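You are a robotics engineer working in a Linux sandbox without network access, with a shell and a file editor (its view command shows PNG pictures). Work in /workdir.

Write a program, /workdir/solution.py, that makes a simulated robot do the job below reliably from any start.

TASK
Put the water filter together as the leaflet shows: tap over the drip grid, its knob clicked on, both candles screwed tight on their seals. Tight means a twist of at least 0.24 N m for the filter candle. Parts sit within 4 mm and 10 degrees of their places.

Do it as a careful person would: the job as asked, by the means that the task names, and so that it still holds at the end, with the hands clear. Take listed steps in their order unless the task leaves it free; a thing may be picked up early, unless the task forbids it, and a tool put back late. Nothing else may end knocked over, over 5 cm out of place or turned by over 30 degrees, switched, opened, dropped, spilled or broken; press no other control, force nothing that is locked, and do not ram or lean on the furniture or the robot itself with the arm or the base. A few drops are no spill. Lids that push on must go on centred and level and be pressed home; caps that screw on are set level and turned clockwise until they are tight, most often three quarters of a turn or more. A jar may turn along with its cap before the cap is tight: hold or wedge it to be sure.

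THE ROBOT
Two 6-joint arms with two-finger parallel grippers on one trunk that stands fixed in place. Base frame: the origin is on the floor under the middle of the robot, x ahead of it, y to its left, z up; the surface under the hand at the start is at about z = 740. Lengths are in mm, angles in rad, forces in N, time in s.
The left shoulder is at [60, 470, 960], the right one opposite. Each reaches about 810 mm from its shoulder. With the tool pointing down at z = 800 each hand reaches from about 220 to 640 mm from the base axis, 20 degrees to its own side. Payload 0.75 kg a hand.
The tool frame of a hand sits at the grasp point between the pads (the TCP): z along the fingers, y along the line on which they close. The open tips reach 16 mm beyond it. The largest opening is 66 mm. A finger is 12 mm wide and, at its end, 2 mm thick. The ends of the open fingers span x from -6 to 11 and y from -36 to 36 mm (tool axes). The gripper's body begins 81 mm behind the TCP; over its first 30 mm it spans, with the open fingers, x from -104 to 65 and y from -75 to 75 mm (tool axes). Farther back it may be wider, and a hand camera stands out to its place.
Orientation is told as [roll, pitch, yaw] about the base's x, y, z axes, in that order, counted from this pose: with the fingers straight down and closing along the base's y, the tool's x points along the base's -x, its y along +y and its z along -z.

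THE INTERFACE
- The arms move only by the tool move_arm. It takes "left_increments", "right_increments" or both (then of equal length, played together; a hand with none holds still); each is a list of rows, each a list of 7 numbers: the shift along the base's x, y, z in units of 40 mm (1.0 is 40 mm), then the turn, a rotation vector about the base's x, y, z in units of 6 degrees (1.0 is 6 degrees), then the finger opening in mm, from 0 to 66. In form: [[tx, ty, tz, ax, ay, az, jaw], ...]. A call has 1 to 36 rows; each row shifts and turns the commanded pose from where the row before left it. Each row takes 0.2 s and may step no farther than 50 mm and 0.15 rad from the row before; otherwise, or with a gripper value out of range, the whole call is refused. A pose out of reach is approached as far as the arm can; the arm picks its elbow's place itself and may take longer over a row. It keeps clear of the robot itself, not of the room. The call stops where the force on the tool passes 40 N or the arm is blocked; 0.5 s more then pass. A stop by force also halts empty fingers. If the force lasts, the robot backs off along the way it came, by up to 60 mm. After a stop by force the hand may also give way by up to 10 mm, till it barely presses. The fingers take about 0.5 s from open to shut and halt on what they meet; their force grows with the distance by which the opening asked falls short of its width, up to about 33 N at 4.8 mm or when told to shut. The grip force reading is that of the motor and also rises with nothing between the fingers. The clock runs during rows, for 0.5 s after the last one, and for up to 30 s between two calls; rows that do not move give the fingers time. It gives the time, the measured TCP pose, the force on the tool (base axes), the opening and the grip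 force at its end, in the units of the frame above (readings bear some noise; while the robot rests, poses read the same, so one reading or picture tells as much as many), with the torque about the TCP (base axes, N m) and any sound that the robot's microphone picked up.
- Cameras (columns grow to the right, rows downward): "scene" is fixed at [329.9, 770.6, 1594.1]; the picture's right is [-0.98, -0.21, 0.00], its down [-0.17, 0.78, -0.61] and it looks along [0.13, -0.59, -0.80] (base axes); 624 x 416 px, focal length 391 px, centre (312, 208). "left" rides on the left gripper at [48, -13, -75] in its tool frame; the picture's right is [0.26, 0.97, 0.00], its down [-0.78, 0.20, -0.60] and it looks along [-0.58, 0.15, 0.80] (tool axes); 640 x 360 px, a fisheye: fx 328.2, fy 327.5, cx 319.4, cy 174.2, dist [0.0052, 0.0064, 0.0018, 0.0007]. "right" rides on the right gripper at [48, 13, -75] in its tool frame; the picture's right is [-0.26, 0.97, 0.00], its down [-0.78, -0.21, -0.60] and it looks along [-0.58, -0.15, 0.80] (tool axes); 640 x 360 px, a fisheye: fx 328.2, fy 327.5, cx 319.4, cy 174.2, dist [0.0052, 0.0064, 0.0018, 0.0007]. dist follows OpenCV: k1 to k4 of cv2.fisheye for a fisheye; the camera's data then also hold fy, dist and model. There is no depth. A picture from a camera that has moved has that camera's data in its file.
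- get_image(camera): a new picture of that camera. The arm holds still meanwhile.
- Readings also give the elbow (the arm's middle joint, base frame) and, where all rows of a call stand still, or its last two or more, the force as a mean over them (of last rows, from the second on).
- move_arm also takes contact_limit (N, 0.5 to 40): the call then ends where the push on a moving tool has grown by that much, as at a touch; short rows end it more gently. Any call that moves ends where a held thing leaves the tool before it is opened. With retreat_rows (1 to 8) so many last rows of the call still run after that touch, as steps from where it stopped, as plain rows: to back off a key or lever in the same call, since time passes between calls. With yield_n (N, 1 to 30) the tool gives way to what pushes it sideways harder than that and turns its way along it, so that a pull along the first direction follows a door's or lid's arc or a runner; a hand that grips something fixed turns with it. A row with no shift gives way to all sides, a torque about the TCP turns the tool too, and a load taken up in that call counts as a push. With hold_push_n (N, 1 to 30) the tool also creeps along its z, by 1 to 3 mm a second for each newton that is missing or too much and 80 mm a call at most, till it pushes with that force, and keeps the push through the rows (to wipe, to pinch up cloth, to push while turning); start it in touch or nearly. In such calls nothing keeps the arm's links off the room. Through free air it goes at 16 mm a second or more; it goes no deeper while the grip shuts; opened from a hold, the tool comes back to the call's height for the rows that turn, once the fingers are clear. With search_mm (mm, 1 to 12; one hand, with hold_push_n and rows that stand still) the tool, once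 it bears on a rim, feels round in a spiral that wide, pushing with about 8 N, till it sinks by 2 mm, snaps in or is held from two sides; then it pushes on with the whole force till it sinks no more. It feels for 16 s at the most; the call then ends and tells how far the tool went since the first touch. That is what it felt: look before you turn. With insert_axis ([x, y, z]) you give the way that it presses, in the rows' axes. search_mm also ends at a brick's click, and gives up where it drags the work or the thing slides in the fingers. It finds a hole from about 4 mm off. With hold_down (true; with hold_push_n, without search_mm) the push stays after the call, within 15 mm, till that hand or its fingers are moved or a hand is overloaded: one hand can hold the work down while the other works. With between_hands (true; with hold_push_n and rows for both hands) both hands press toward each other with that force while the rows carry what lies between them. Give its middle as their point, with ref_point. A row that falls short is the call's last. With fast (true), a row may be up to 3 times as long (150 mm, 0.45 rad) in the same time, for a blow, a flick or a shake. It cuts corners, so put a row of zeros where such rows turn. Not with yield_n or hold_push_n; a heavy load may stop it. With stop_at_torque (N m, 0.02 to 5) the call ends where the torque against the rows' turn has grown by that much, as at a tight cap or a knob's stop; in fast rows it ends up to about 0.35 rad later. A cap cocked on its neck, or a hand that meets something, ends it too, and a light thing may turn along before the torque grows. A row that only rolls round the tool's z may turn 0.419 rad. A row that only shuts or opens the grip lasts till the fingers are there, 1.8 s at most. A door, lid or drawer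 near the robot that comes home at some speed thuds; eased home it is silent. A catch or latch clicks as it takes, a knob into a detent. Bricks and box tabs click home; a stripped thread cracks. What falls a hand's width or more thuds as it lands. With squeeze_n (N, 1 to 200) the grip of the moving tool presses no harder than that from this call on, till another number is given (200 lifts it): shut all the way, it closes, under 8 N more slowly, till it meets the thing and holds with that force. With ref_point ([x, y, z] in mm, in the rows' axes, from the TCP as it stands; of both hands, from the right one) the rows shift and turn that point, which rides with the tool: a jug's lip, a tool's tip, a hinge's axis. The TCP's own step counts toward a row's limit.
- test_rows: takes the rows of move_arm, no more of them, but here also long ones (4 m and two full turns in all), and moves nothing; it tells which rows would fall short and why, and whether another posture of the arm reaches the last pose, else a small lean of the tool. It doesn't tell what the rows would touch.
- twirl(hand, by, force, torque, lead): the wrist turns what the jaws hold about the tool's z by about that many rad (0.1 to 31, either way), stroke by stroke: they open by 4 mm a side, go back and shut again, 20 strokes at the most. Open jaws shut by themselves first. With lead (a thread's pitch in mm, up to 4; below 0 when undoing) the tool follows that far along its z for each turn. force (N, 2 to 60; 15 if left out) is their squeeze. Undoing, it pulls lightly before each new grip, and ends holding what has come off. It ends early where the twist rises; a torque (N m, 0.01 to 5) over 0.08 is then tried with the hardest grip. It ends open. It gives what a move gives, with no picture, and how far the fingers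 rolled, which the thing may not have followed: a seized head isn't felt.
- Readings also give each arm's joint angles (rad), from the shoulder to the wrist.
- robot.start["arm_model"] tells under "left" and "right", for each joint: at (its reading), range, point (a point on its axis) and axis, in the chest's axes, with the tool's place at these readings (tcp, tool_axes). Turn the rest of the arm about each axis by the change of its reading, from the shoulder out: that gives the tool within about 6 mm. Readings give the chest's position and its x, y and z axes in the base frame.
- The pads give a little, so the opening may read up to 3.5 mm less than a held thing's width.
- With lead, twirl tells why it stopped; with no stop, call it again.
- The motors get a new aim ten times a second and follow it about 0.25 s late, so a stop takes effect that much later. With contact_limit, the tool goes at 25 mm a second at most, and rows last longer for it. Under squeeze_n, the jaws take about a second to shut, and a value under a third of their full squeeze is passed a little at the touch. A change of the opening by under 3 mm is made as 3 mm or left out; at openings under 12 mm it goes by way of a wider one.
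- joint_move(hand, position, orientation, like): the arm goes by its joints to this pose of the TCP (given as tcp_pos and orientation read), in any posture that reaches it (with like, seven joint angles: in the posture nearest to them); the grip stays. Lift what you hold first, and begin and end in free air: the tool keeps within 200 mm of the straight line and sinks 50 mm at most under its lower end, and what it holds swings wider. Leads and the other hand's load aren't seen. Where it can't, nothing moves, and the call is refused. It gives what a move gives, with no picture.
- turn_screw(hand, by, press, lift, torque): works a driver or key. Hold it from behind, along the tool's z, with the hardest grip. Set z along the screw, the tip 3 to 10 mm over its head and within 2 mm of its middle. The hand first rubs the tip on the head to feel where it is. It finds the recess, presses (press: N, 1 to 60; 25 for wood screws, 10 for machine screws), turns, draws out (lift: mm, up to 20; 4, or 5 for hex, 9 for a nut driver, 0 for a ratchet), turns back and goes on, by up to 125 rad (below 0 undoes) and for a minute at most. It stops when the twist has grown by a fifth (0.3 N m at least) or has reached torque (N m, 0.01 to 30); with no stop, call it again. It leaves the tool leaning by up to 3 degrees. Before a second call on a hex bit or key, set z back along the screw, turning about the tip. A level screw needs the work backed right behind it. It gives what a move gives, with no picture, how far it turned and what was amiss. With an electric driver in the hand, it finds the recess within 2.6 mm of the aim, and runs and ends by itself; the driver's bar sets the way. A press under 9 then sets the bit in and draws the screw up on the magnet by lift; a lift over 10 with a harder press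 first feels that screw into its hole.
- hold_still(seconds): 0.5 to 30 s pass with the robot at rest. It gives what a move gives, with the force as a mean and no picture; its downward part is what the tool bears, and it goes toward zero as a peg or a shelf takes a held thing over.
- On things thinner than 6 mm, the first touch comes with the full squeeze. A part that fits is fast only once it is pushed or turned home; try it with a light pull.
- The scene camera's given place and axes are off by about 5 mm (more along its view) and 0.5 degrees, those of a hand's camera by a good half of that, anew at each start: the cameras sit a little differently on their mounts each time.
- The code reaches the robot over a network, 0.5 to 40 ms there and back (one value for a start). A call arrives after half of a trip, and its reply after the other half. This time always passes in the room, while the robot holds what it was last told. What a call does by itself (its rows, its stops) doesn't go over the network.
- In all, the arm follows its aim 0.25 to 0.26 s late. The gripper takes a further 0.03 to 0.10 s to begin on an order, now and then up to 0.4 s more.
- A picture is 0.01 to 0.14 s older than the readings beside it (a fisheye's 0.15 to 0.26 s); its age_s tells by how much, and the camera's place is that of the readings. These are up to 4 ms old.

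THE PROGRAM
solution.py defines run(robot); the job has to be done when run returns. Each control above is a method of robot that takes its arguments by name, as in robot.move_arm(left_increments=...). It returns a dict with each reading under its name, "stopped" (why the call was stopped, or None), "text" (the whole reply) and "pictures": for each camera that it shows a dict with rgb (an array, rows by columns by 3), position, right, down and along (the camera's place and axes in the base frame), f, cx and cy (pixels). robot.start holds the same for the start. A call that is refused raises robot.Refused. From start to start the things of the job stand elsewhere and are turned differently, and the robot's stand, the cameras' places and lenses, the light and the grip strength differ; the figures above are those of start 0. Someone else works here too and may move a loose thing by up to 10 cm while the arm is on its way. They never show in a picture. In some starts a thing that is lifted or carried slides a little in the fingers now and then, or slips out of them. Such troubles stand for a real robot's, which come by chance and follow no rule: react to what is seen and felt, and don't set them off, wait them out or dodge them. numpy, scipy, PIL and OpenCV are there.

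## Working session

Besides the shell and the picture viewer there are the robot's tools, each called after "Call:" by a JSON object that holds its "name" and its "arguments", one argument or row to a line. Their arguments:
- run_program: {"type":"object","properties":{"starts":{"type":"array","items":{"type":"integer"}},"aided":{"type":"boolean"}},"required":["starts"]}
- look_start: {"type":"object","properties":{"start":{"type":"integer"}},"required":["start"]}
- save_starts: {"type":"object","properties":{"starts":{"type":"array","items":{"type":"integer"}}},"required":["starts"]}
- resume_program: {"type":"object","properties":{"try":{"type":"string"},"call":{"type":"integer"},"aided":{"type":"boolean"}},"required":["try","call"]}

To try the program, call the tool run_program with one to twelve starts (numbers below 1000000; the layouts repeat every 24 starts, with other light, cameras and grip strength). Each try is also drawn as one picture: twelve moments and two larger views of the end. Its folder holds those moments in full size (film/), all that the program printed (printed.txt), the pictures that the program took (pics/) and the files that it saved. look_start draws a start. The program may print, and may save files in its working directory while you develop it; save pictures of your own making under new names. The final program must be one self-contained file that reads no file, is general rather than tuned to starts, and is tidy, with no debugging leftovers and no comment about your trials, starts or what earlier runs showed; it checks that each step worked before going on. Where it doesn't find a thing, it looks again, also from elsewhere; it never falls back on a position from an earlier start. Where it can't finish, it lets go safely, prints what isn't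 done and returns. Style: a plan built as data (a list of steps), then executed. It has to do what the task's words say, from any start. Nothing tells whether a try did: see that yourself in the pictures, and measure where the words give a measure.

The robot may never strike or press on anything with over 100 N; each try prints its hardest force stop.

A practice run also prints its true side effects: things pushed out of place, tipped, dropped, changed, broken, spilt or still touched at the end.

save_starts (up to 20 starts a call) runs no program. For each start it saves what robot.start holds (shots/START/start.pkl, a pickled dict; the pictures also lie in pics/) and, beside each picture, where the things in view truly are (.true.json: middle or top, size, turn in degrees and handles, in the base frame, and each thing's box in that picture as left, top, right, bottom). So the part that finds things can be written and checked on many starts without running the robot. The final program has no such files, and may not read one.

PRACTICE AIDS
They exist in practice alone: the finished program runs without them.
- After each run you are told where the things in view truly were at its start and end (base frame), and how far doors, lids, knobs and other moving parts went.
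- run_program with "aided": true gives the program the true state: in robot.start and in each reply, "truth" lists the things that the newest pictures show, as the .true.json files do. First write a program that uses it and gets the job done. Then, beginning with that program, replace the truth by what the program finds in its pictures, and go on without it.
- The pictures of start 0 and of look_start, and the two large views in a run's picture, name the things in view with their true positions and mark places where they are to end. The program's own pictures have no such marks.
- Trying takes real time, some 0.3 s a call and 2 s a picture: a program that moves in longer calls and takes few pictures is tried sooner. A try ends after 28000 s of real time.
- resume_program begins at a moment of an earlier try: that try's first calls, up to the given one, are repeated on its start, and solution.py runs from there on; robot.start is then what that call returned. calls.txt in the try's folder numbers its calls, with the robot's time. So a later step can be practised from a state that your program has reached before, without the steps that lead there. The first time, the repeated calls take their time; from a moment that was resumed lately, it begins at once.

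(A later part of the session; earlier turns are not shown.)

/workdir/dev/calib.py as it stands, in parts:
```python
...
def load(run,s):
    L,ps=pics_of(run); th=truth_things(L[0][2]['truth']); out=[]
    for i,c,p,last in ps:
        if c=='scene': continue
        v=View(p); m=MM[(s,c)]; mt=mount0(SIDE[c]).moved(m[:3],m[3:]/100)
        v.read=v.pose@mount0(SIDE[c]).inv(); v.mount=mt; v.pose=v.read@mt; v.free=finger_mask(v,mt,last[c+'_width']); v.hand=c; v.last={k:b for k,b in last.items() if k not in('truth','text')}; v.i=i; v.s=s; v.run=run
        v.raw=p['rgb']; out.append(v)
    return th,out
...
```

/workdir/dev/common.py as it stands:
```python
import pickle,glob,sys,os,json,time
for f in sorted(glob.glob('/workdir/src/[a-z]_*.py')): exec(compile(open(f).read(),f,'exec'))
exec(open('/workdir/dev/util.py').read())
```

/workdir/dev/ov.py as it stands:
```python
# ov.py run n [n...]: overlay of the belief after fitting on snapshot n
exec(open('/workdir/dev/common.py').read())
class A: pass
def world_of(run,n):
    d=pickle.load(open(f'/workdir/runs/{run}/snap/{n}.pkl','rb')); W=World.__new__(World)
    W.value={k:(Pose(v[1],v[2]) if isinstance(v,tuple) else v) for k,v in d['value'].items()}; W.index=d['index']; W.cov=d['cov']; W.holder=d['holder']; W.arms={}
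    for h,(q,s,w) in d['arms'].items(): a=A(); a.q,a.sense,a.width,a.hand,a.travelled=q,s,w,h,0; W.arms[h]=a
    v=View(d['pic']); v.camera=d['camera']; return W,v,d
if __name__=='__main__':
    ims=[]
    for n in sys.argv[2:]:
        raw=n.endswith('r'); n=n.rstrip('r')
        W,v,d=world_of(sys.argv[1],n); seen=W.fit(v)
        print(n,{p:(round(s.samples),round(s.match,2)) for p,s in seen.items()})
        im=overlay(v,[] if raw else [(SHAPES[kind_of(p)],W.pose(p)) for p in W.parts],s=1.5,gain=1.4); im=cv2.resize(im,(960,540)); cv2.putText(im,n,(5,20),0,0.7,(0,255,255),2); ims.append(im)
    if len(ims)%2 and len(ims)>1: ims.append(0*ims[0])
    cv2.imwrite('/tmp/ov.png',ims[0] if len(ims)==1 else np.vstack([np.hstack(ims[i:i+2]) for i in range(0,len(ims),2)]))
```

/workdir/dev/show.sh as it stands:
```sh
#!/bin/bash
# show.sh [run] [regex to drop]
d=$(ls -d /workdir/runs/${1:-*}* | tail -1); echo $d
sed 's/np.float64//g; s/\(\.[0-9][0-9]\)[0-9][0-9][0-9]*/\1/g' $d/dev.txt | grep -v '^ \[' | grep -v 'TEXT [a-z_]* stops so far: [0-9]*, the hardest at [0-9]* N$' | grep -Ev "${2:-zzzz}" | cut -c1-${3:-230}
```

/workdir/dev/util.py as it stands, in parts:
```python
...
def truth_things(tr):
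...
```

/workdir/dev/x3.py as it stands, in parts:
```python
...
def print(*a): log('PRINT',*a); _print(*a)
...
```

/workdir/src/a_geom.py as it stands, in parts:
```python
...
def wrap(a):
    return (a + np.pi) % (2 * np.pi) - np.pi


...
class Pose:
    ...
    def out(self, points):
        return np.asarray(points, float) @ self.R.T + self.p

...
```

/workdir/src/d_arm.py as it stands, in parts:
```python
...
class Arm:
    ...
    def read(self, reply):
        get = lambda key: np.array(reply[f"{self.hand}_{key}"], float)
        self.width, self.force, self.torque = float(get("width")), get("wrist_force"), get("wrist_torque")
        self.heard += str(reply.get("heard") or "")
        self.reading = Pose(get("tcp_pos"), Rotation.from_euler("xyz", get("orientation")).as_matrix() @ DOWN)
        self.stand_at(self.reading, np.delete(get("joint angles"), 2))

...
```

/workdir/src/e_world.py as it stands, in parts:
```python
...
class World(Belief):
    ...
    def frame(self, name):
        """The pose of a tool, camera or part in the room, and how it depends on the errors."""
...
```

View /tmp/ov.png

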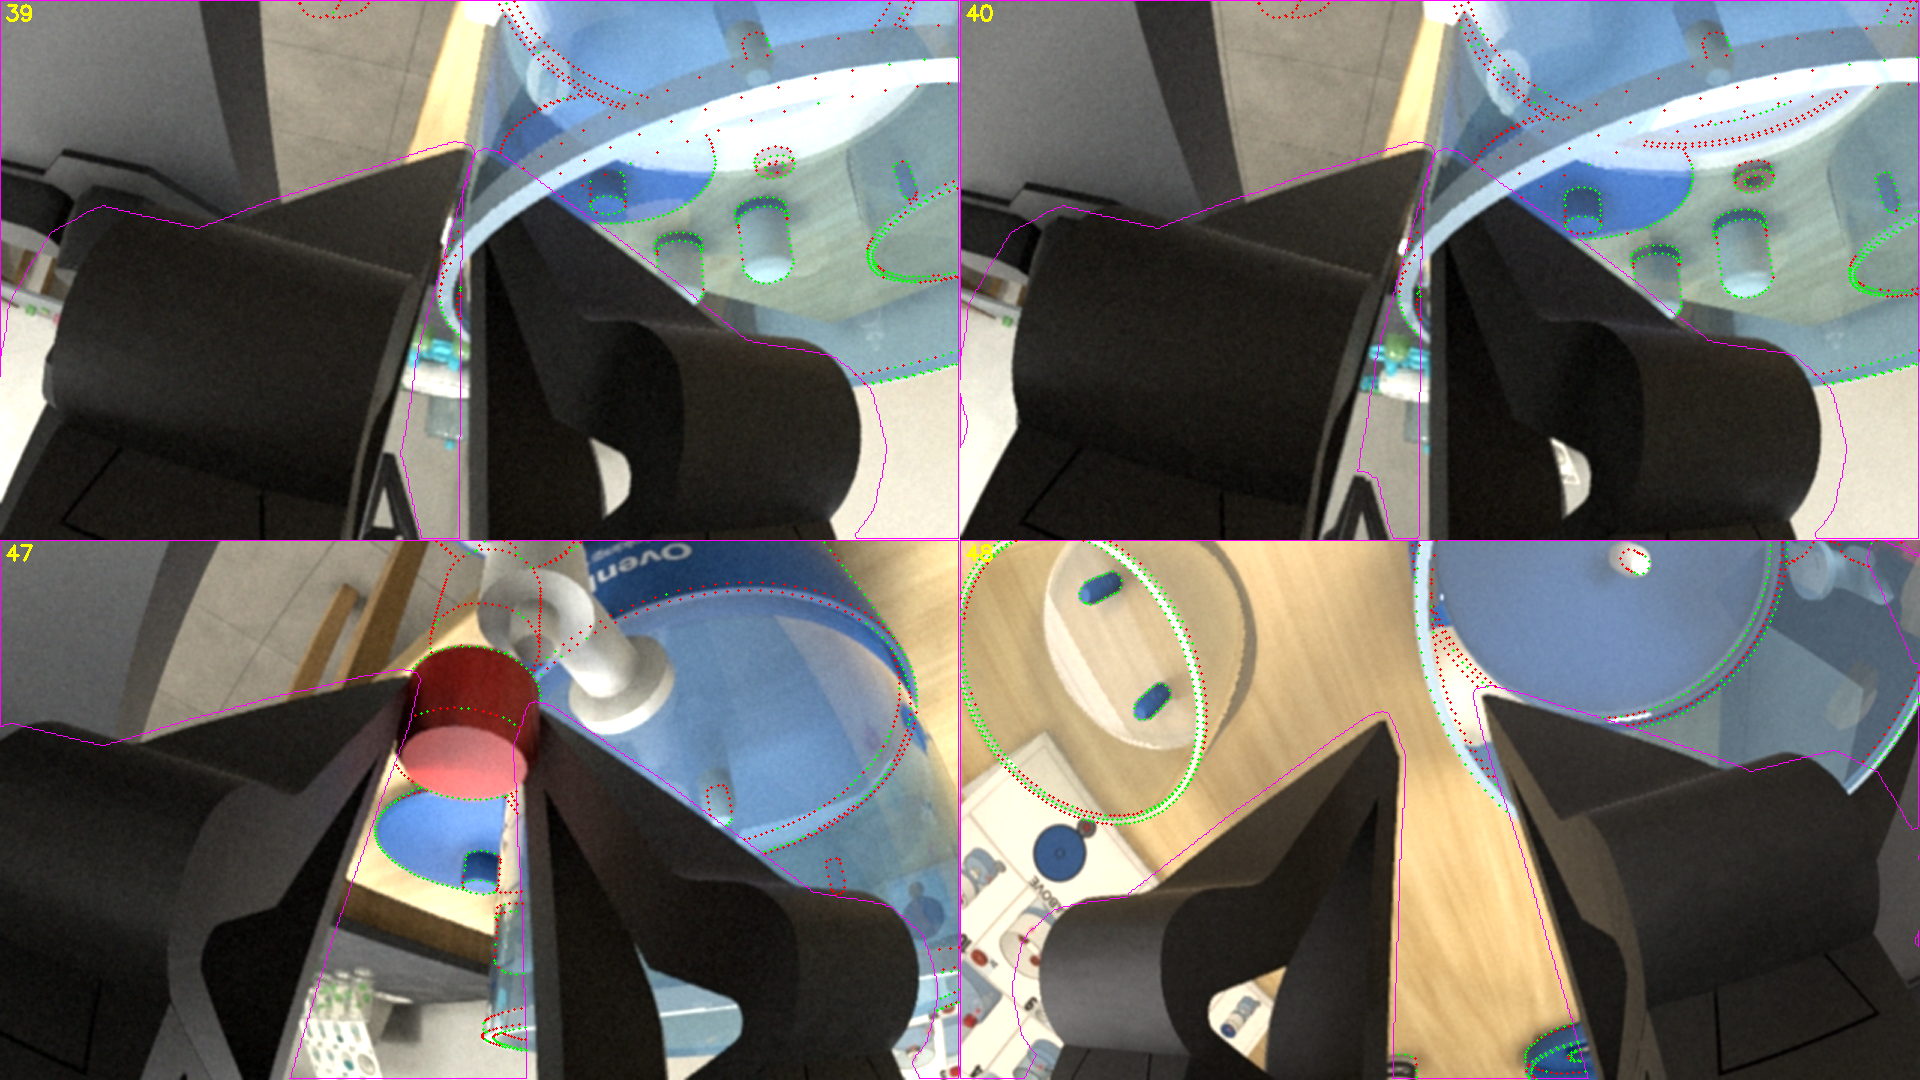

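```bash
cd /workdir; cat > dev/yaw.py <<'E'
__name__='x'; exec(open('/workdir/dev/ov.py').read())
for run in sys.argv[1].split(','):
  print(run); last=None
  for n in range(9,200):
    if not os.path.exists(f'/workdir/runs/{run}/snap/{n+1}.pkl'): break
    tr=truth_things(pickle.load(open(f'/workdir/runs/{run}/snap/{n}.pkl','rb'))['truth'] or []); W,v,d=world_of(run,n+1); out=[]
    for p in sys.argv[2].split(','):
        c=[t for k,t in tr if k==p]
        if p in W.parts and c:
            P,G=W.frame(p); e=wrap(P.yaw-c[0].yaw) if p!='candle tank' else wrap(2*(P.yaw-c[0].yaw))/2
            out.append(f"{p}{'*' if W.holder[p] else ''} {np.degrees(e):.1f}±{np.degrees(np.sqrt(G[5]@W.cov@G[5])):.1f}")
    print(' ',n,'; '.join(out),end='|')
  print()
E
OMP_NUM_THREADS=1 python3 dev/yaw.py 022_start4 'stand,tap tank' | cut -c1-2500;  OMP_NUM_THREADS=1 python3 dev/ov.py 022_start4 35 36 42 43; dev/show.sh 022_start4 'zzz' 240 | sed -n '/DRAG/,/STEP 3/p'
```

```text
022_start4
  9 stand 0.3±0.3; tap tank -0.2±3.3|  10 stand 0.3±0.2; tap tank -0.2±3.3|  11 stand 0.3±0.2; tap tank -0.2±3.3|  12 stand 0.3±0.2; tap tank -0.2±3.3|  13 stand 0.3±0.6; tap tank -0.2±3.3|  14 stand 0.5±0.3; tap tank -0.2±3.3|  15 stand 0.5±0.3; tap tank 0.2±0.7|  16 stand 0.5±0.3; tap tank 0.2±0.7|  17 stand 0.5±0.3; tap tank 0.2±0.7|  18 stand 0.5±0.3; tap tank 0.2±0.7|  19 stand 0.5±0.3; tap tank -0.0±0.4|  20 stand 0.5±0.3; tap tank -0.1±0.4|  21 stand 0.6±0.2; tap tank -0.0±0.4|  22 stand 0.6±0.2; tap tank -0.0±0.4|  23 stand 0.6±0.2; tap tank -0.0±0.4|  24 stand 0.6±0.2; tap tank 0.0±0.4|  25 stand 0.6±0.2; tap tank -0.0±0.4|  26 stand 0.6±0.2; tap tank -0.0±0.4|  27 stand 0.6±0.2; tap tank -0.0±0.4|  28 stand 0.6±0.2; tap tank -0.0±0.4|  29 stand 0.6±0.2; tap tank -0.0±0.4|  30 stand 0.6±0.2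; tap tank -0.0±0.4|  31 stand 0.6±0.2; tap tank 0.0±0.4|  32 stand 0.5±0.2; tap tank 0.1±0.4|  33 stand 0.6±1.7; tap tank 0.1±0.4|  34 stand 0.5±4.9; tap tank 0.1±0.4|  35 stand 4.5±4.9; tap tank 0.1±0.4|  36 stand 4.5±1.5; tap tank 0.1±1.7|  37 stand 4.5±1.5; tap tank* 0.3±2.1|  38 stand 4.5±1.5; tap tank* 5.6±2.1|  39 stand 4.5±1.5; tap tank* 1.7±0.6|  40 stand 4.5±1.5; tap tank* 3.7±8.2|  41 stand 4.5±1.6; tap tank 3.2±2.0|  42 stand 4.4±1.1; tap tank 7.0±1.2|  43 stand 4.4±1.1; tap tank 7.0±1.2|  44 stand 4.4±1.1; tap tank 7.0±1.2|  45 stand 4.4±1.1; tap tank 7.0±1.2|  46 stand 3.8±0.5; tap tank 6.2±0.3|  47 stand 3.9±0.7; tap tank 6.3±0.8|  48 stand 3.9±0.6; tap tank 8.0±0.6|  49 stand 3.9±0.6; tap tank 9.0±0.6|  50 stand 3.8±0.5; tap tank 9.0±0.6|  51 stand 3.8±0.5; tap tank 9.0±0.6|  52 stand 3.8±0.5; tap tank 9.0±0.6|  53 stand 3.7±0.4; tap tank 9.0±0.6|  54 stand 3.7±0.7; tap tank 8.9±1.0|  55 stand 3.7±0.6; tap tank 8.9±0.6|  56 stand 2.7±0.6; tap tank 9.9±0.6|  57 stand 2.5±0.5; tap tank 10.0±0.5|  58 stand 2.5±0.5; tap tank 10.0±0.5|  59 stand 2.5±0.5; tap tank 10.0±0.5|  60 stand 2.5±0.5; tap tank 10.0±0.5|  61 stand 2.5±0.8; tap tank 10.0±1.0|  62 stand 2.7±0.5; tap tank 10.5±0.4|  63 stand 2.7±0.5; tap tank 12.5±0.4|  64 stand 2.8±0.4; tap tank 12.5±0.4|  65 stand 2.8±0.4; tap tank 12.5±0.4|  66 stand 2.8±0.4; tap tank 12.5±0.4|  67 stand 2.9±0.4; tap tank 12.5±0.4|  68 stand 2.9±0.7; tap tank 12.5±0.9|  69 stand 2.4±0.5; tap tank 11.7±0.5|  70 stand 2.4±0.5; tap tank 11.7±0.5|  71 stand 2.0±0.5; tap tank 11.6±0.4|  72 stand 2.0±0.5; tap tank 11.6±0.4|  73 stand 2.0±0.5; tap tank 11.6±0.4|  74 stand 2.0±0.4; tap tank 11.6±0.4|  75 stand 1.9±0.7; 
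35 {'stand': (139, np.float64(0.39)), 'lid': (75, np.float64(0.55)), 'candle 2': (46, np.float64(0.63)), 'cage': (21, np.float64(0.76)), 'candle tank': (19, np.float64(0.61))}
36 {'tap tank': (102, np.float64(0.56)), 'dish': (86, np.float64(0.48)), 'candle tank': (80, np.float64(0.69)), 'stand': (48, np.float64(0.51)), 'lid': (23, np.float64(0.77)), 'seal 1': (22, np.float64(0.59)), 'seal 2': (22, np.float64(0.74)), 'cartridge': (18, np.float64(0.71)), 'candle 1': (18, np.float64(0.7)), 'candle 2': (18, np.float64(0.59)), 'knob': (13, np.float64(0.76)), 'cage': (13, np.float64(0.85))}
42 {'tap tank': (385, np.float64(0.55)), 'stand': (238, np.float64(0.47)), 'lid': (88, np.float64(0.67)), 'candle tank': (46, np.float64(0.58)), 'candle 1': (38, np.float64(0.69)), 'candle 2': (35, np.float64(0.73)), 'seal 1': (30, np.float64(0.65)), 'cage': (10, np.float64(0.75))}
43 {'dish': (86, np.float64(0.49)), 'candle tank': (81, np.float64(0.68)), 'stand': (35, np.float64(0.69)), 'tap tank': (30, np.float64(0.55)), 'seal 1': (22, np.float64(0.59)), 'seal 2': (22, np.float64(0.7)), 'cartridge': (18, np.float64(0.71)), 'candle 1': (18, np.float64(0.68)), 'candle 2': (18, np.float64(0.61)), 'knob': (13, np.float64(0.75)), 'cage': (9, np.float64(0.82)), 'lid': (9, np.float64(0.81))}
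 612 #132 DRAG Grasp(hand='left', bearing=-2.39, side=1, lean=0.65) [ 375.   -132.04  770.  ]
 619 #133   mv l 19 [528  11 850] err [ 0.5 -1.   0.5] [ 2  3 -7 -8  3  7] F [10 -9  0] w 21.2  
 622 #134   look34 left [-0.2 -0.4  0.8] [-2. -0.  0.] stand:143/0.39 m3.4 e2.9,3.4,0.4
 625 #135   mv l 4 [531  10 829] err [-0.1 -0.5  1.4] [-1 -1 -3  9  4 -7] F [ 4 -5  1] w 21.2  
 628 #136   mv l 3 [530  10 816] err [ 1.5 -0.4  4.3] [ 0 -5 -3 -6  2  3] F [0 0 1] w 21.2  
 631 #137   mv l 2 [530  10 816] err [ 1.1 -0.8  4.1] [-2 -6  1 14 -5 -9] F [-7  6  4] w 21.2  
 634 #138   mv l 2 [530  11 815] err [ 1.5 -1.3  4.2] [ 1 -5  0 -8 -7  5] F [ 7 -8  6] w 21.2  
 637 #139   mv l 2 [530  10 816] err [ 1.2 -0.7  4.1] [ 0 -5 -2 -5 -1  3] F [-7  8  3] w 21.2  
 657 #141   mv l 25 [ 297 -200  823] err [ 7.4  2.  -0.4] [-11   5  -7   0   0 -13] F [5 0 3] w 5.0  
 664 #143   mv l 6 [ 303 -190  868] err [ -0.9   3.8 -16.6] [-1 13 20  4 -7  0] F [-2  8 -2] w 15.1  
 667 #144   look35 left [0.5 0.  0.5] [-0. -0.  1.] stand:139/0.39 m4.3 e-3.7,8.5,-0.1
 669 #144 === STATE 144 before step 3
 669 #144 STEP 3 set the tap tank on the stand, its tap over the grid clock 
```

View /tmp/ov.png

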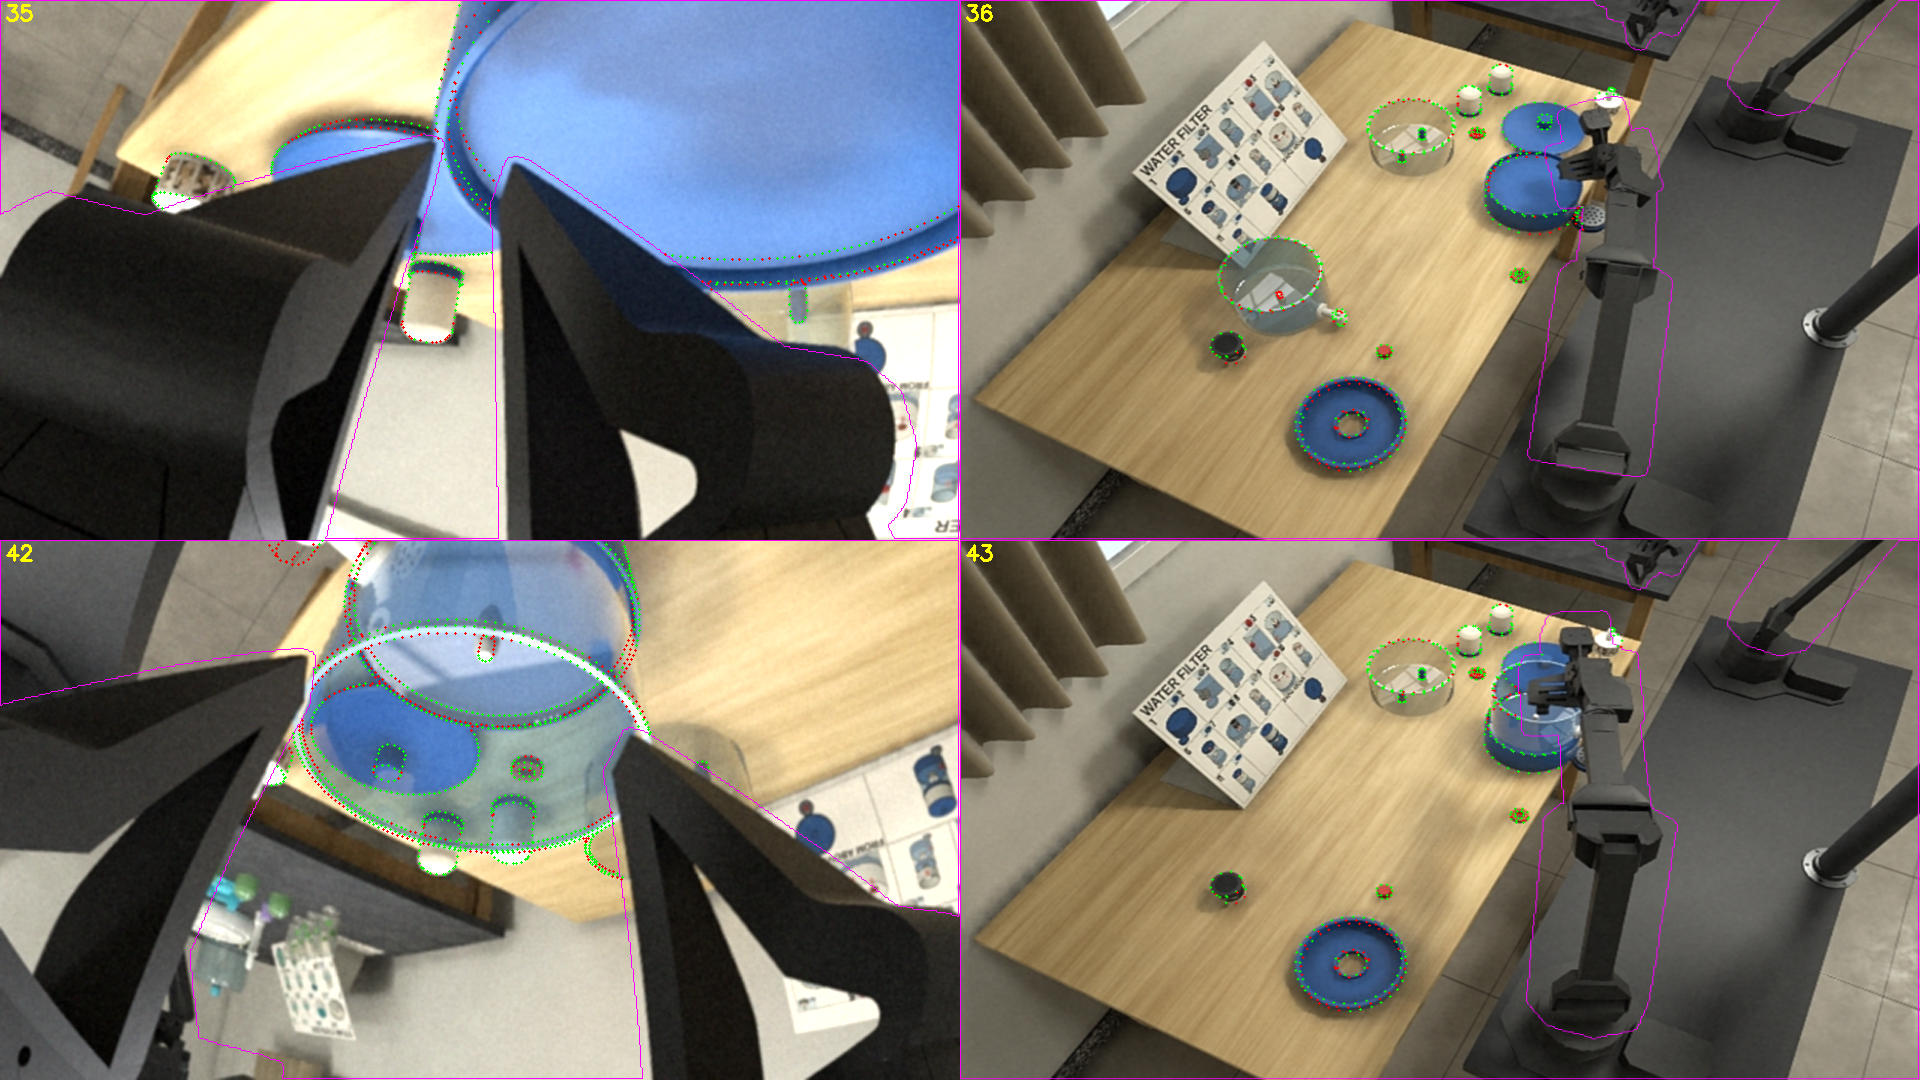

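```bash
cd /workdir; dev/show.sh 022_start8 'zzz' 250 | grep -B9 -A22 'PRINT Trouble' | cut -c1-250
```

```text
 298 #67 SET_DOWN cage [325  89 740]
 306 #68   mv l 21 [330  94 817] err [-0.   0.1  1.3] [ 1 -4  3 -3 -1 -3] F [ 2 -1 -1] w 12.9  
 311 #69   mv l 5 [330  94 799] err [-0.1  0.4 -0.3] [ 0 -1  4  0 -5 -5] F [ 2 -4 10] w 12.9 push 
 317 #71   mv l 6 [330  95 844] err [ 0.   0.4 -2.1] [ 0  3  4 -1 -6  0] F [-2  3 -3] w 21.8  
 319 #72   look21 left [-0.1 -0.2  0.9] [-1.  0. -0.] cage:136/0.75 m0.8 e-3.4,-3.1,-0.0; stand:65/0.73 m0.1 e-3.7,-1.7,0.3; grid:18/0.78 m0.5 e-3.4,-2.5,0.1
 328 #73   mv l 16 [ 335  472 1009] err [0.2 0.7 1.5] [-3 -3 -2  0  1 -1] F [4 2 3] w 21.8  
 330 #74 PICK candle 1 Grasp(hand='right', bearing=5.23, side=1, lean=0)
 336 #75   mv r 17 [ 472 -109  851] err [-0.2  0.6  4.4] [  1 -10   3   1   0   2] F [-6 -6 -1] w 65.3  
 339 #76   look22 right [ 1.1  0.5 -0.6] [ 1. -2. -2.] stand:207/0.64 m0.1 e-3.7,-1.9,0.3; candle 1:107/0.02 m0.1 e-51.4,51.5,-0.0
 339 #76 PRINT Trouble in 'draw the stand within reach of both hands': the candle 1 is not where it was
 339 #76 EMPTY_HANDS
 345 #78   mv r 9 [ 472 -109  927] err [-0.5 -1.2 -3.8] [-1  6  2 -1  3 -3] F [6 5 0] w 65.3  
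 350 #79   mv r 16 [ 330 -473 1010] err [ 0.3 -0.4  1.4] [-2 -2 -3  1  3 -7] F [2 0 0] w 65.3  
 353 #81   look23 s [-0.1  0.1  0. ] [-0. -0.  0.] stand:31/0.58 m0.0 e-3.7,-1.9,0.3
 353 #81 SEEK ['candle 1']
 358 #82   mv r 14 [ 349 -161  992] err [ 0.5 -0.8  0.8] [-2 -2  0  0  1 -1] F [-2 -3 -3] w 65.3  
 360 #83   look24 right [-0.2  0.3  0.3] [0. 1. 1.] stand:273/0.60 m0.1 e-3.6,-1.9,0.3; tap tank:95/0.39 m0.2 e-4.3,-1.6,0.1; seal 1:48/0.77 m0.4 e-2.1,-4.6,-0.0; grid:34/0.72 m0.4 e-3.2,-3.0,-0.1; cartridge:26/0.36 m0.1 e-6.6,-1.0,-0.1
 363 #84   look25 s [-0.   0.1  0.1] [ 0.  0. -0.] stand:31/0.56 m0.0 e-3.6,-1.8,0.3
 364 #84 SEARCH 2 1s ['candle'] candle 0.63 [ 513. -171.] 0.00
 365 #84 PICK candle 1 Grasp(hand='right', bearing=5.23, side=1, lean=0)
 371 #85   mv r 11 [ 520 -165  851] err [1.2 0.9 3. ] [  0   0 -10   1   5  -2] F [-5 -3 -1] w 65.3  
 374 #86   look26 right [ 0.1 -0.4 -0.3] [ 0. -0. -2.] stand:120/0.69 m0.1 e-3.5,-1.9,0.2; grid:18/0.74 m0.2 e-3.2,-3.2,-0.2
 377 #87   mv r 4 [ 519 -165  831] err [-0.2  0.4  0.1] [ 1  2 -4  1  4  0] F [-4 -2  0] w 65.3  
 381 #88   mv r 5 [ 518 -164  805] err [-1.2 -0.6 -0.4] [ 0 -6 14  2 -9  0] F [2 2 1] w 65.3  
 384 #89   mv r 1 [ 519 -164  806] err [-0.7 -0.4  0.1] [ 0 -1  1  1  3  0] F [-16 -11  -2] w 65.3  
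 389 #91   mv r 4 [ 519 -164  830] err [-0.9 -1.4 -4.6] [ 0  7  3 -2 -1 -3] F [-8 -6 -5] w 48.8  
 392 #92   look27 right [0.2 0.  0.5] [ 1. -1. -0.] candle 1*:138/0.68 m1.7 e-1.6,-3.2,0.7 t0.2/1; stand:24/0.65 m0.0 e-3.5,-1.9,0.2
 392 #92 SET_DOWN candle 1 [ 549 -242  740]
 397 #93   mv r 8 [ 554 -237  823] err [ 0.8 -0.5 -2.8] [-1  8 -6 -2  1 -5] F [ 9  5 -2] w 48.8  
 402 #94   mv r 4 [ 554 -237  804] err [1.1 0.5 2.9] [-1 -5 -1  1  0  3] F [-4 -3  8] w 48.8 push 
 408 #96   mv r 7 [ 556 -236  853] err [-1.  -0.4 -2.2] [0 3 1 0 2 2] F [-4 -1 -4] w 58.1  
 411 #97   look28 right [ 0.5  0.2 -0.2] [ 1. -3. -0.] candle 1:113/0.72 m0.8 e-0.6,-2.9,0.1
--
 621 #143   look38 left [-0.4  0.2  0. ] [ 1.  2. -2.] 
 624 #144   mv l 3 [606 367 882] err [-1.2 -0.6 -2.8] [ 2  5  0 -2  3  0] F [ 2  1 -1] w 20.8  
 626 #145   mv l 1 [606 367 883] err [-0.3 -0.6 -3.1] [ 1  6 -1  0  0  1] F [ 6  0 -2] w 20.8  
 629 #146   mv l 5 [607 367 855] err [-1.5  0.4 -0.1] [ 0 -5  9 -3 -3  2] F [-4  0 -2] w 20.8  
 631 #147   mv l 1 [607 367 855] err [1.  0.1 0.2] [ 0  0  0  0 -5 -1] F [-11   0  -2] w 20.8  
 638 #149   mv l 4 [607 368 878] err [ 1.1 -1.   0.9] [ 0  1 -3  7 -1 -5] F [15  0 -3] w 3.6  
 641 #150   look39 left [ 0.  -0.1  0.1] [ 0. -1.  0.] tap tank*:113/0.59 m7.2 e-4.5,-1.4,-1.6 t2.4/2; stand:15/0.75 m0.0 e-4.1,-2.6,-0.1; grid:6/0.70 m2.3 e-2.3,-7.5,-0.2
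 659 #152   mv l 39 [ 297 -134  945] err [-0.  -1.5  2.3] [  0   3 -12   2   5   2] F [  6 -18   0] w 3.6  
 662 #153   look40 left [ 0.4 -0.1  0.5] [-2. -1.  0.] tap tank*:127/0.56 m3.8 e-1.2,-1.6,0.1 t0.8/1; stand:94/0.19 m0.2 e-4.1,-2.7,-0.0; candle 1:44/0.39 m0.0 e-0.0,-3.0,-0.0
 662 #153 PRINT Trouble in 'set the tap tank on the stand, its tap over the grid': the stand is not where it was
 662 #153 EMPTY_HANDS
 662 #153 SET_DOWN tap tank [684 328 740]
 681 #155   mv l 35 [605 313 873] err [-0.   1.1  3.4] [ -1 -10   7   0  -5   0] F [-6  2 -4] w 3.6  
 686 #156   mv l 5 [605 313 854] err [ 0.5 -0.9  0.9] [ 2 -3  3  1 -6  3] F [7 0 6] w 3.6 push 
 691 #158   mv l 6 [605 312 900] err [ 0.   0.1 -3.4] [ 0  8 -4 -1  2  2] F [ 0 -1 -1] w 11.6  
 694 #159   look41 left [-0.4 -0.  -0.1] [ 2.  1. -3.] tap tank:164/0.60 m2.5 e-4.6,-1.8,-0.0; stand:102/0.67 m0.9 e-3.3,-3.2,-0.1; grid:9/0.69 m1.5 e-1.9,-6.0,-0.3
 700 #160   mv l 14 [ 335  472 1009] err [-0.3 -0.8  1.1] [ 1 -4  0  3  1  1] F [-3  1  1] w 11.6  
 704 #162   look42 s [-0.1  0.   0. ] [-0. -0.  0.] stand:47/0.51 m0.2 e-3.1,-3.3,-0.1; grid:5/0.70 m0.2 e-1.7,-6.0,-0.3
 704 #162 SEEK []
 704 #162 INSERT tap tank
 704 #162 PICK tap tank Grasp(hand='left', bearing=3.14, side=1, lean=0.52)
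 712 #163   mv l 14 [605 328 902] err [ 0.1 -0.5  3.8] [ 2 -6 -3 -4  2  5] F [-17   1  -2] w 21.4  
 714 #164   look43 left [ 0.2  0.7 -0.3] [ 1. -1.  1.] tap tank:171/0.51 m0.7 e-4.0,-2.3,0.0
 717 #165   mv l 4 [606 327 882] err [-0.5  0.7 -1.7] [ 0  2  2 -3  0  0] F [-1  0 -1] w 21.4  
 720 #166   mv l 5 [606 327 855] err [ 0.4  1.  -1.8] [ 0  5 -5 -5  2  4] F [12  0 -1] w 21.4  
 722 #167   mv l 1 [606 327 856] err [-0.  -0.8 -1.9] [ 0  6 -2  5  1 -4] F [-4  0 -3] w 21.4  
 730 #169   mv l 4 [606 327 876] err [ 1.5 -0.4 -1.2] [ 0  6 -7  2 -1 -2] F [13  0 -4] w 3.0  
 732 #170   look44 left [-0.4 -0.4 -0.2] [ 0.  2. -2.] tap tank*:129/0.41 m6.5 e-3.6,-4.6,-0.4 t0.7/1; stand:46/0.68 m0.2 e-2.9,-3.4,-0.1; grid:8/0.69 m0.2 e-1.6,-5.9,-0.3
 747 #172   mv l 36 [ 297 -118  944] err [ 0.2  0.9 -1.5] [  0  -5  15   0 -12  -2] F [-3  6 -9] w 3.0  
 750 #173   look45 left [-0.3 -0.2  0.4] [-2. -0. -0.] tap tank*:140/0.54 m2.0 e-0.3,-7.5,-0.8 t1.5/1; stand:111/0.24 m0.1 e-2.9,-3.4,-0.1
 755 #174   mv l 3 [ 297 -118  929] err [ 2.4 -0.1  6.7] [-2 -6 -8 -5  5  3] F [-7 16 -8] w 3.0  
 758 #175   look46 left [-0.1  0.1 -0.2] [1. 1. 0.] tap tank*:141/0.55 m0.2 e0.4,-8.0,-0.4 t0.5/1; stand:133/0.22 m0.1 e-2.8,-3.5,-0.1
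--
1226 #279 PICK candle tank Grasp(hand='right', bearing=2.61, side=-1, lean=0.52)
1233 #280   mv r 18 [ 604 -109  869] err [-0.4  0.1  3.3] [ 1 -7  2 -2  2  0] F [-20 -11  -3] w 22.1  
1235 #281   look75 right [0.3 0.  1. ] [ 2. -3. -1.] candle tank:183/0.73 m1.6 e-1.2,-0.0,0.2
1238 #282   mv r 4 [ 602 -107  847] err [ 0.5 -0.3 -0.6] [-2  4 -5  2  3 -2] F [7 4 1] w 22.1  
1242 #283   mv r 5 [ 601 -107  820] err [-1.   0.2 -0.8] [ 3 -1  3 -6 -1  6] F [-17 -10  -2] w 22.1  
1248 #285   mv r 4 [ 601 -108  843] err [ 1.6 -0.2 -4.6] [ 0 11 -6 -5 -7  2] F [19 11 -5] w 3.3  
1250 #286   look76 right [ 0.  0. -0.] [-0. -0. -0.] candle tank*:114/0.48 m3.0 e-0.6,-0.3,0.1
1257 #287    TEXT move_arm stops so far: 1, the hardest at 40 N | stopped in row 12 (right hand): the force on the tool passed its limit at 40 N (the readings are from after the stop); the commanded pose is now the measured one
1257 #287   mv r 27 [ 303 -100 1044] err [291.  -20.8 -80.7] [ -421   914 -1210    54   392  -113] F [-11  -7  -3] w 3.3  stopped in row 12 (right hand): the force on the tool passed its limit at 40 N (the readings are from after the stop); the comma
1257 #287 PRINT Trouble in 'set the candle tank on the dish': the right hand was stopped (stopped in row 12 (right hand): the force on the tool passed its limit at 40 N (the readings are from after the stop); the commanded pose is now the measured on
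1257 #287 EMPTY_HANDS
1257 #287 SET_DOWN candle tank [ 688 -163  740]
1263 #288   mv r 9 [ 608 -113  836] err [4.1 2.  0.7] [  0   6  -8   0 -19  -8] F [-6 -3 -4] w 3.3  
1269 #289   mv r 5 [ 608 -112  818] err [0.9 0.9 1.5] [ -1  -4   7   8 -12 -11] F [-24 -14   2] w 3.0 push 
1276 #291   mv r 6 [ 610 -112  865] err [ 0.4 -0.6 -7.3] [-1 13 -3  0 -4 -4] F [ 4  2 -3] w 11.2  
1278 #292   look77 right [0.2 0.1 0.7] [ 1. -2. -0.] candle tank:190/0.70 m0.7 e-0.8,0.3,-0.0
1285 #293   mv r 26 [ 330 -473 1010] err [-1.7  1.4 -2. ] [ 7 -7 13 -2 -9  6] F [ 2 -1  2] w 11.2  
1289 #295   look78 s [-0.2  0.1 -0.1] [-0. -0.  0.] candle tank:80/0.66 m0.7 e-0.8,-0.5,-0.0; dish:67/0.54 m0.3 e-0.9,-3.9,0.1; stand:34/0.53 m0.4 e-0.6,-4.6,0.3; tap tank:26/0.46 m0.5 e-1.1,-4.0,0.3; knob:13/0.72 m2.7 e-2.2,-4.2,0.2; cartridge:12/0.
1289 #295 SEEK []
1289 #295 INSERT candle tank
1289 #295 PICK candle tank Grasp(hand='right', bearing=2.61, side=-1, lean=0.52)
1295 #296   mv r 18 [ 612 -110  869] err [ 0.1 -0.2  3.4] [ 1 -2 -8 -5 10  1] F [-15  -8  -2] w 21.1  
1298 #297   look79 right [0.1 0.  0.4] [ 1. -1. -0.] candle tank:180/0.73 m0.7 e-0.7,0.2,-0.0
1301 #298   mv r 4 [ 611 -109  847] err [ 0.  -0.1 -1.4] [-1  2  2  2 -3 -2] F [13  7  1] w 21.1  
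1304 #299   mv r 5 [ 610 -109  820] err [ 0.2 -0.5  0.1] [ 0  0 -1 -2  2  1] F [0 0 0] w 21.1  
1310 #301   mv r 4 [ 612 -110  844] err [ 0.6 -0.5 -5.3] [  0   7   4  -1 -11  -1] F [19 12 -4] w 2.6  
1313 #302   look80 right [0. 0. 0.] [-0.  0.  0.] candle tank*:115/0.49 m4.1 e-0.2,0.6,-0.7 t0.9/1
1320 #303    TEXT move_arm stops so far: 2, the hardest at 40 N | stopped in row 11 (right hand): the force on the tool passed its limit at 40 N (the readings are from after the stop); the commanded pose is now the measured one
1320 #303   mv r 27 [ 304  -98 1046] err [ 301.3  -21.3 -124.5] [ -432   980 -1196    65   327  -161] F [-14  -8  -5] w 2.6  stopped in row 11 (right hand): the force on the tool passed its limit at 40 N (the readings are from after the stop); the co
1320 #303 PRINT Trouble in 'set the candle tank on the dish': the right hand was stopped (stopped in row 11 (right hand): the force on the tool passed its limit at 40 N (the readings are from after the stop); the commanded pose is now the measured on
1320 #303 EMPTY_HANDS
1320 #303 SET_DOWN candle tank [ 688 -163  740]
1326 #304   mv r 8 [ 608 -112  838] err [ 6.7  3.5 20.1] [  0 -29   4   4 -29  -8] F [6 3 3] w 2.6  
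1331 #305   mv r 9 [ 608 -112  819] err [2.8 1.4 1.2] [  0  -2   4   3 -21  -8] F [11  7  6] w 2.6 push 
1336 #307   mv r 7 [ 614 -111  867] err [  0.2  -0.6 -10.8] [  0  16   3  -4 -12  -3] F [17  9 -1] w 10.9  
1338 #308   look81 right [0.2 0.1 0.5] [ 1. -1. -0.] candle tank:188/0.70 m1.5 e-0.0,-0.1,-0.0
1347 #309   mv r 26 [ 330 -473 1010] err [ 0.4  1.5 -0.8] [ 7 -3  6 -3 -9  6] F [2 2 2] w 10.9  
1350 #311   look82 s [-0.   0.1  0. ] [-0.  0.  0.] candle tank:81/0.67 m0.8 e-0.1,-0.9,0.0; dish:67/0.54 m0.1 e-0.7,-3.8,0.0; stand:34/0.54 m0.2 e-0.4,-4.8,0.3; tap tank:26/0.46 m0.3 e-0.8,-4.2,0.3; knob:13/0.72 m0.5 e-1.8,-4.7,0.2; cartridge:12/0.5
1350 #311 SEEK []
1350 #311 INSERT candle tank
1351 #311 PICK candle tank Grasp(hand='right', bearing=2.61, side=-1, lean=0.52)
1356 #312   mv r 18 [ 614 -110  869] err [ 0.8 -0.1  4.3] [ 0 -3 -9 -5  8  3] F [12  6  2] w 20.8  
1359 #313   look83 right [-0.1 -0.  -0.2] [-0.  1. -0.] candle tank:184/0.71 m1.3 e0.6,0.2,0.0
1361 #314   mv r 4 [ 614 -109  848] err [ 0.7 -0.9  1.9] [-1 -1 -4 -5  5  1] F [-6 -4  0] w 20.8  
1362 #315   mv r 5 [ 613 -109  821] err [-0.2 -0.3 -0.7] [ 0  1 -1 -1  2 -2] F [-1 -1  0] w 20.8  
1368 #317   mv r 4 [ 614 -109  844] err [ 0.1 -0.3 -7.4] [  0  10   4   1 -11  -4] F [28 16 -5] w 2.6  
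1370 #318   look84 right [ 0.  0. -0.] [-0. -0.  0.] candle tank*:115/0.53 m2.5 e0.4,0.1,-1.0
1379 #319   mv r 27 [ 305  -96 1046] err [ 0.4  1.1 -0.2] [ 2  0  3 -2 -9  7] F [ 2  5 -2] w 2.6  
1382 #320   look85 right [ 0.3 -0.1  0.2] [ 0. -1. -1.] dish:155/0.50 m0.1 e-0.8,-3.8,0.0; candle tank*:117/0.44 m0.5 e0.2,-3.8,1.1; cartridge:39/0.06 m0.1 e-0.7,-3.7,0.0
1385 #321   mv r 3 [ 304  -95 1031] err [-0.2 -0.7  0.5] [ 0 -4  5 -2 -4 -2] F [ 0  0 -5] w 2.6  
1388 #322   look86 right [-0.2  0.3 -0. ] [0. 1. 0.] dish:177/0.40 m0.1 e-0.8,-3.9,0.1; candle tank*:112/0.40 m0.1 e0.0,-3.4,0.0 t0.2/1; cartridge:49/0.06 m0.1 e-0.7,-3.8,0.0
1392 #323   mv r 1 [ 305  -95 1031] err [-0.5 -0.4 -0.6] [ 1 -1  4  0 -1  5] F [ 1  0 -4] w 2.6  
```

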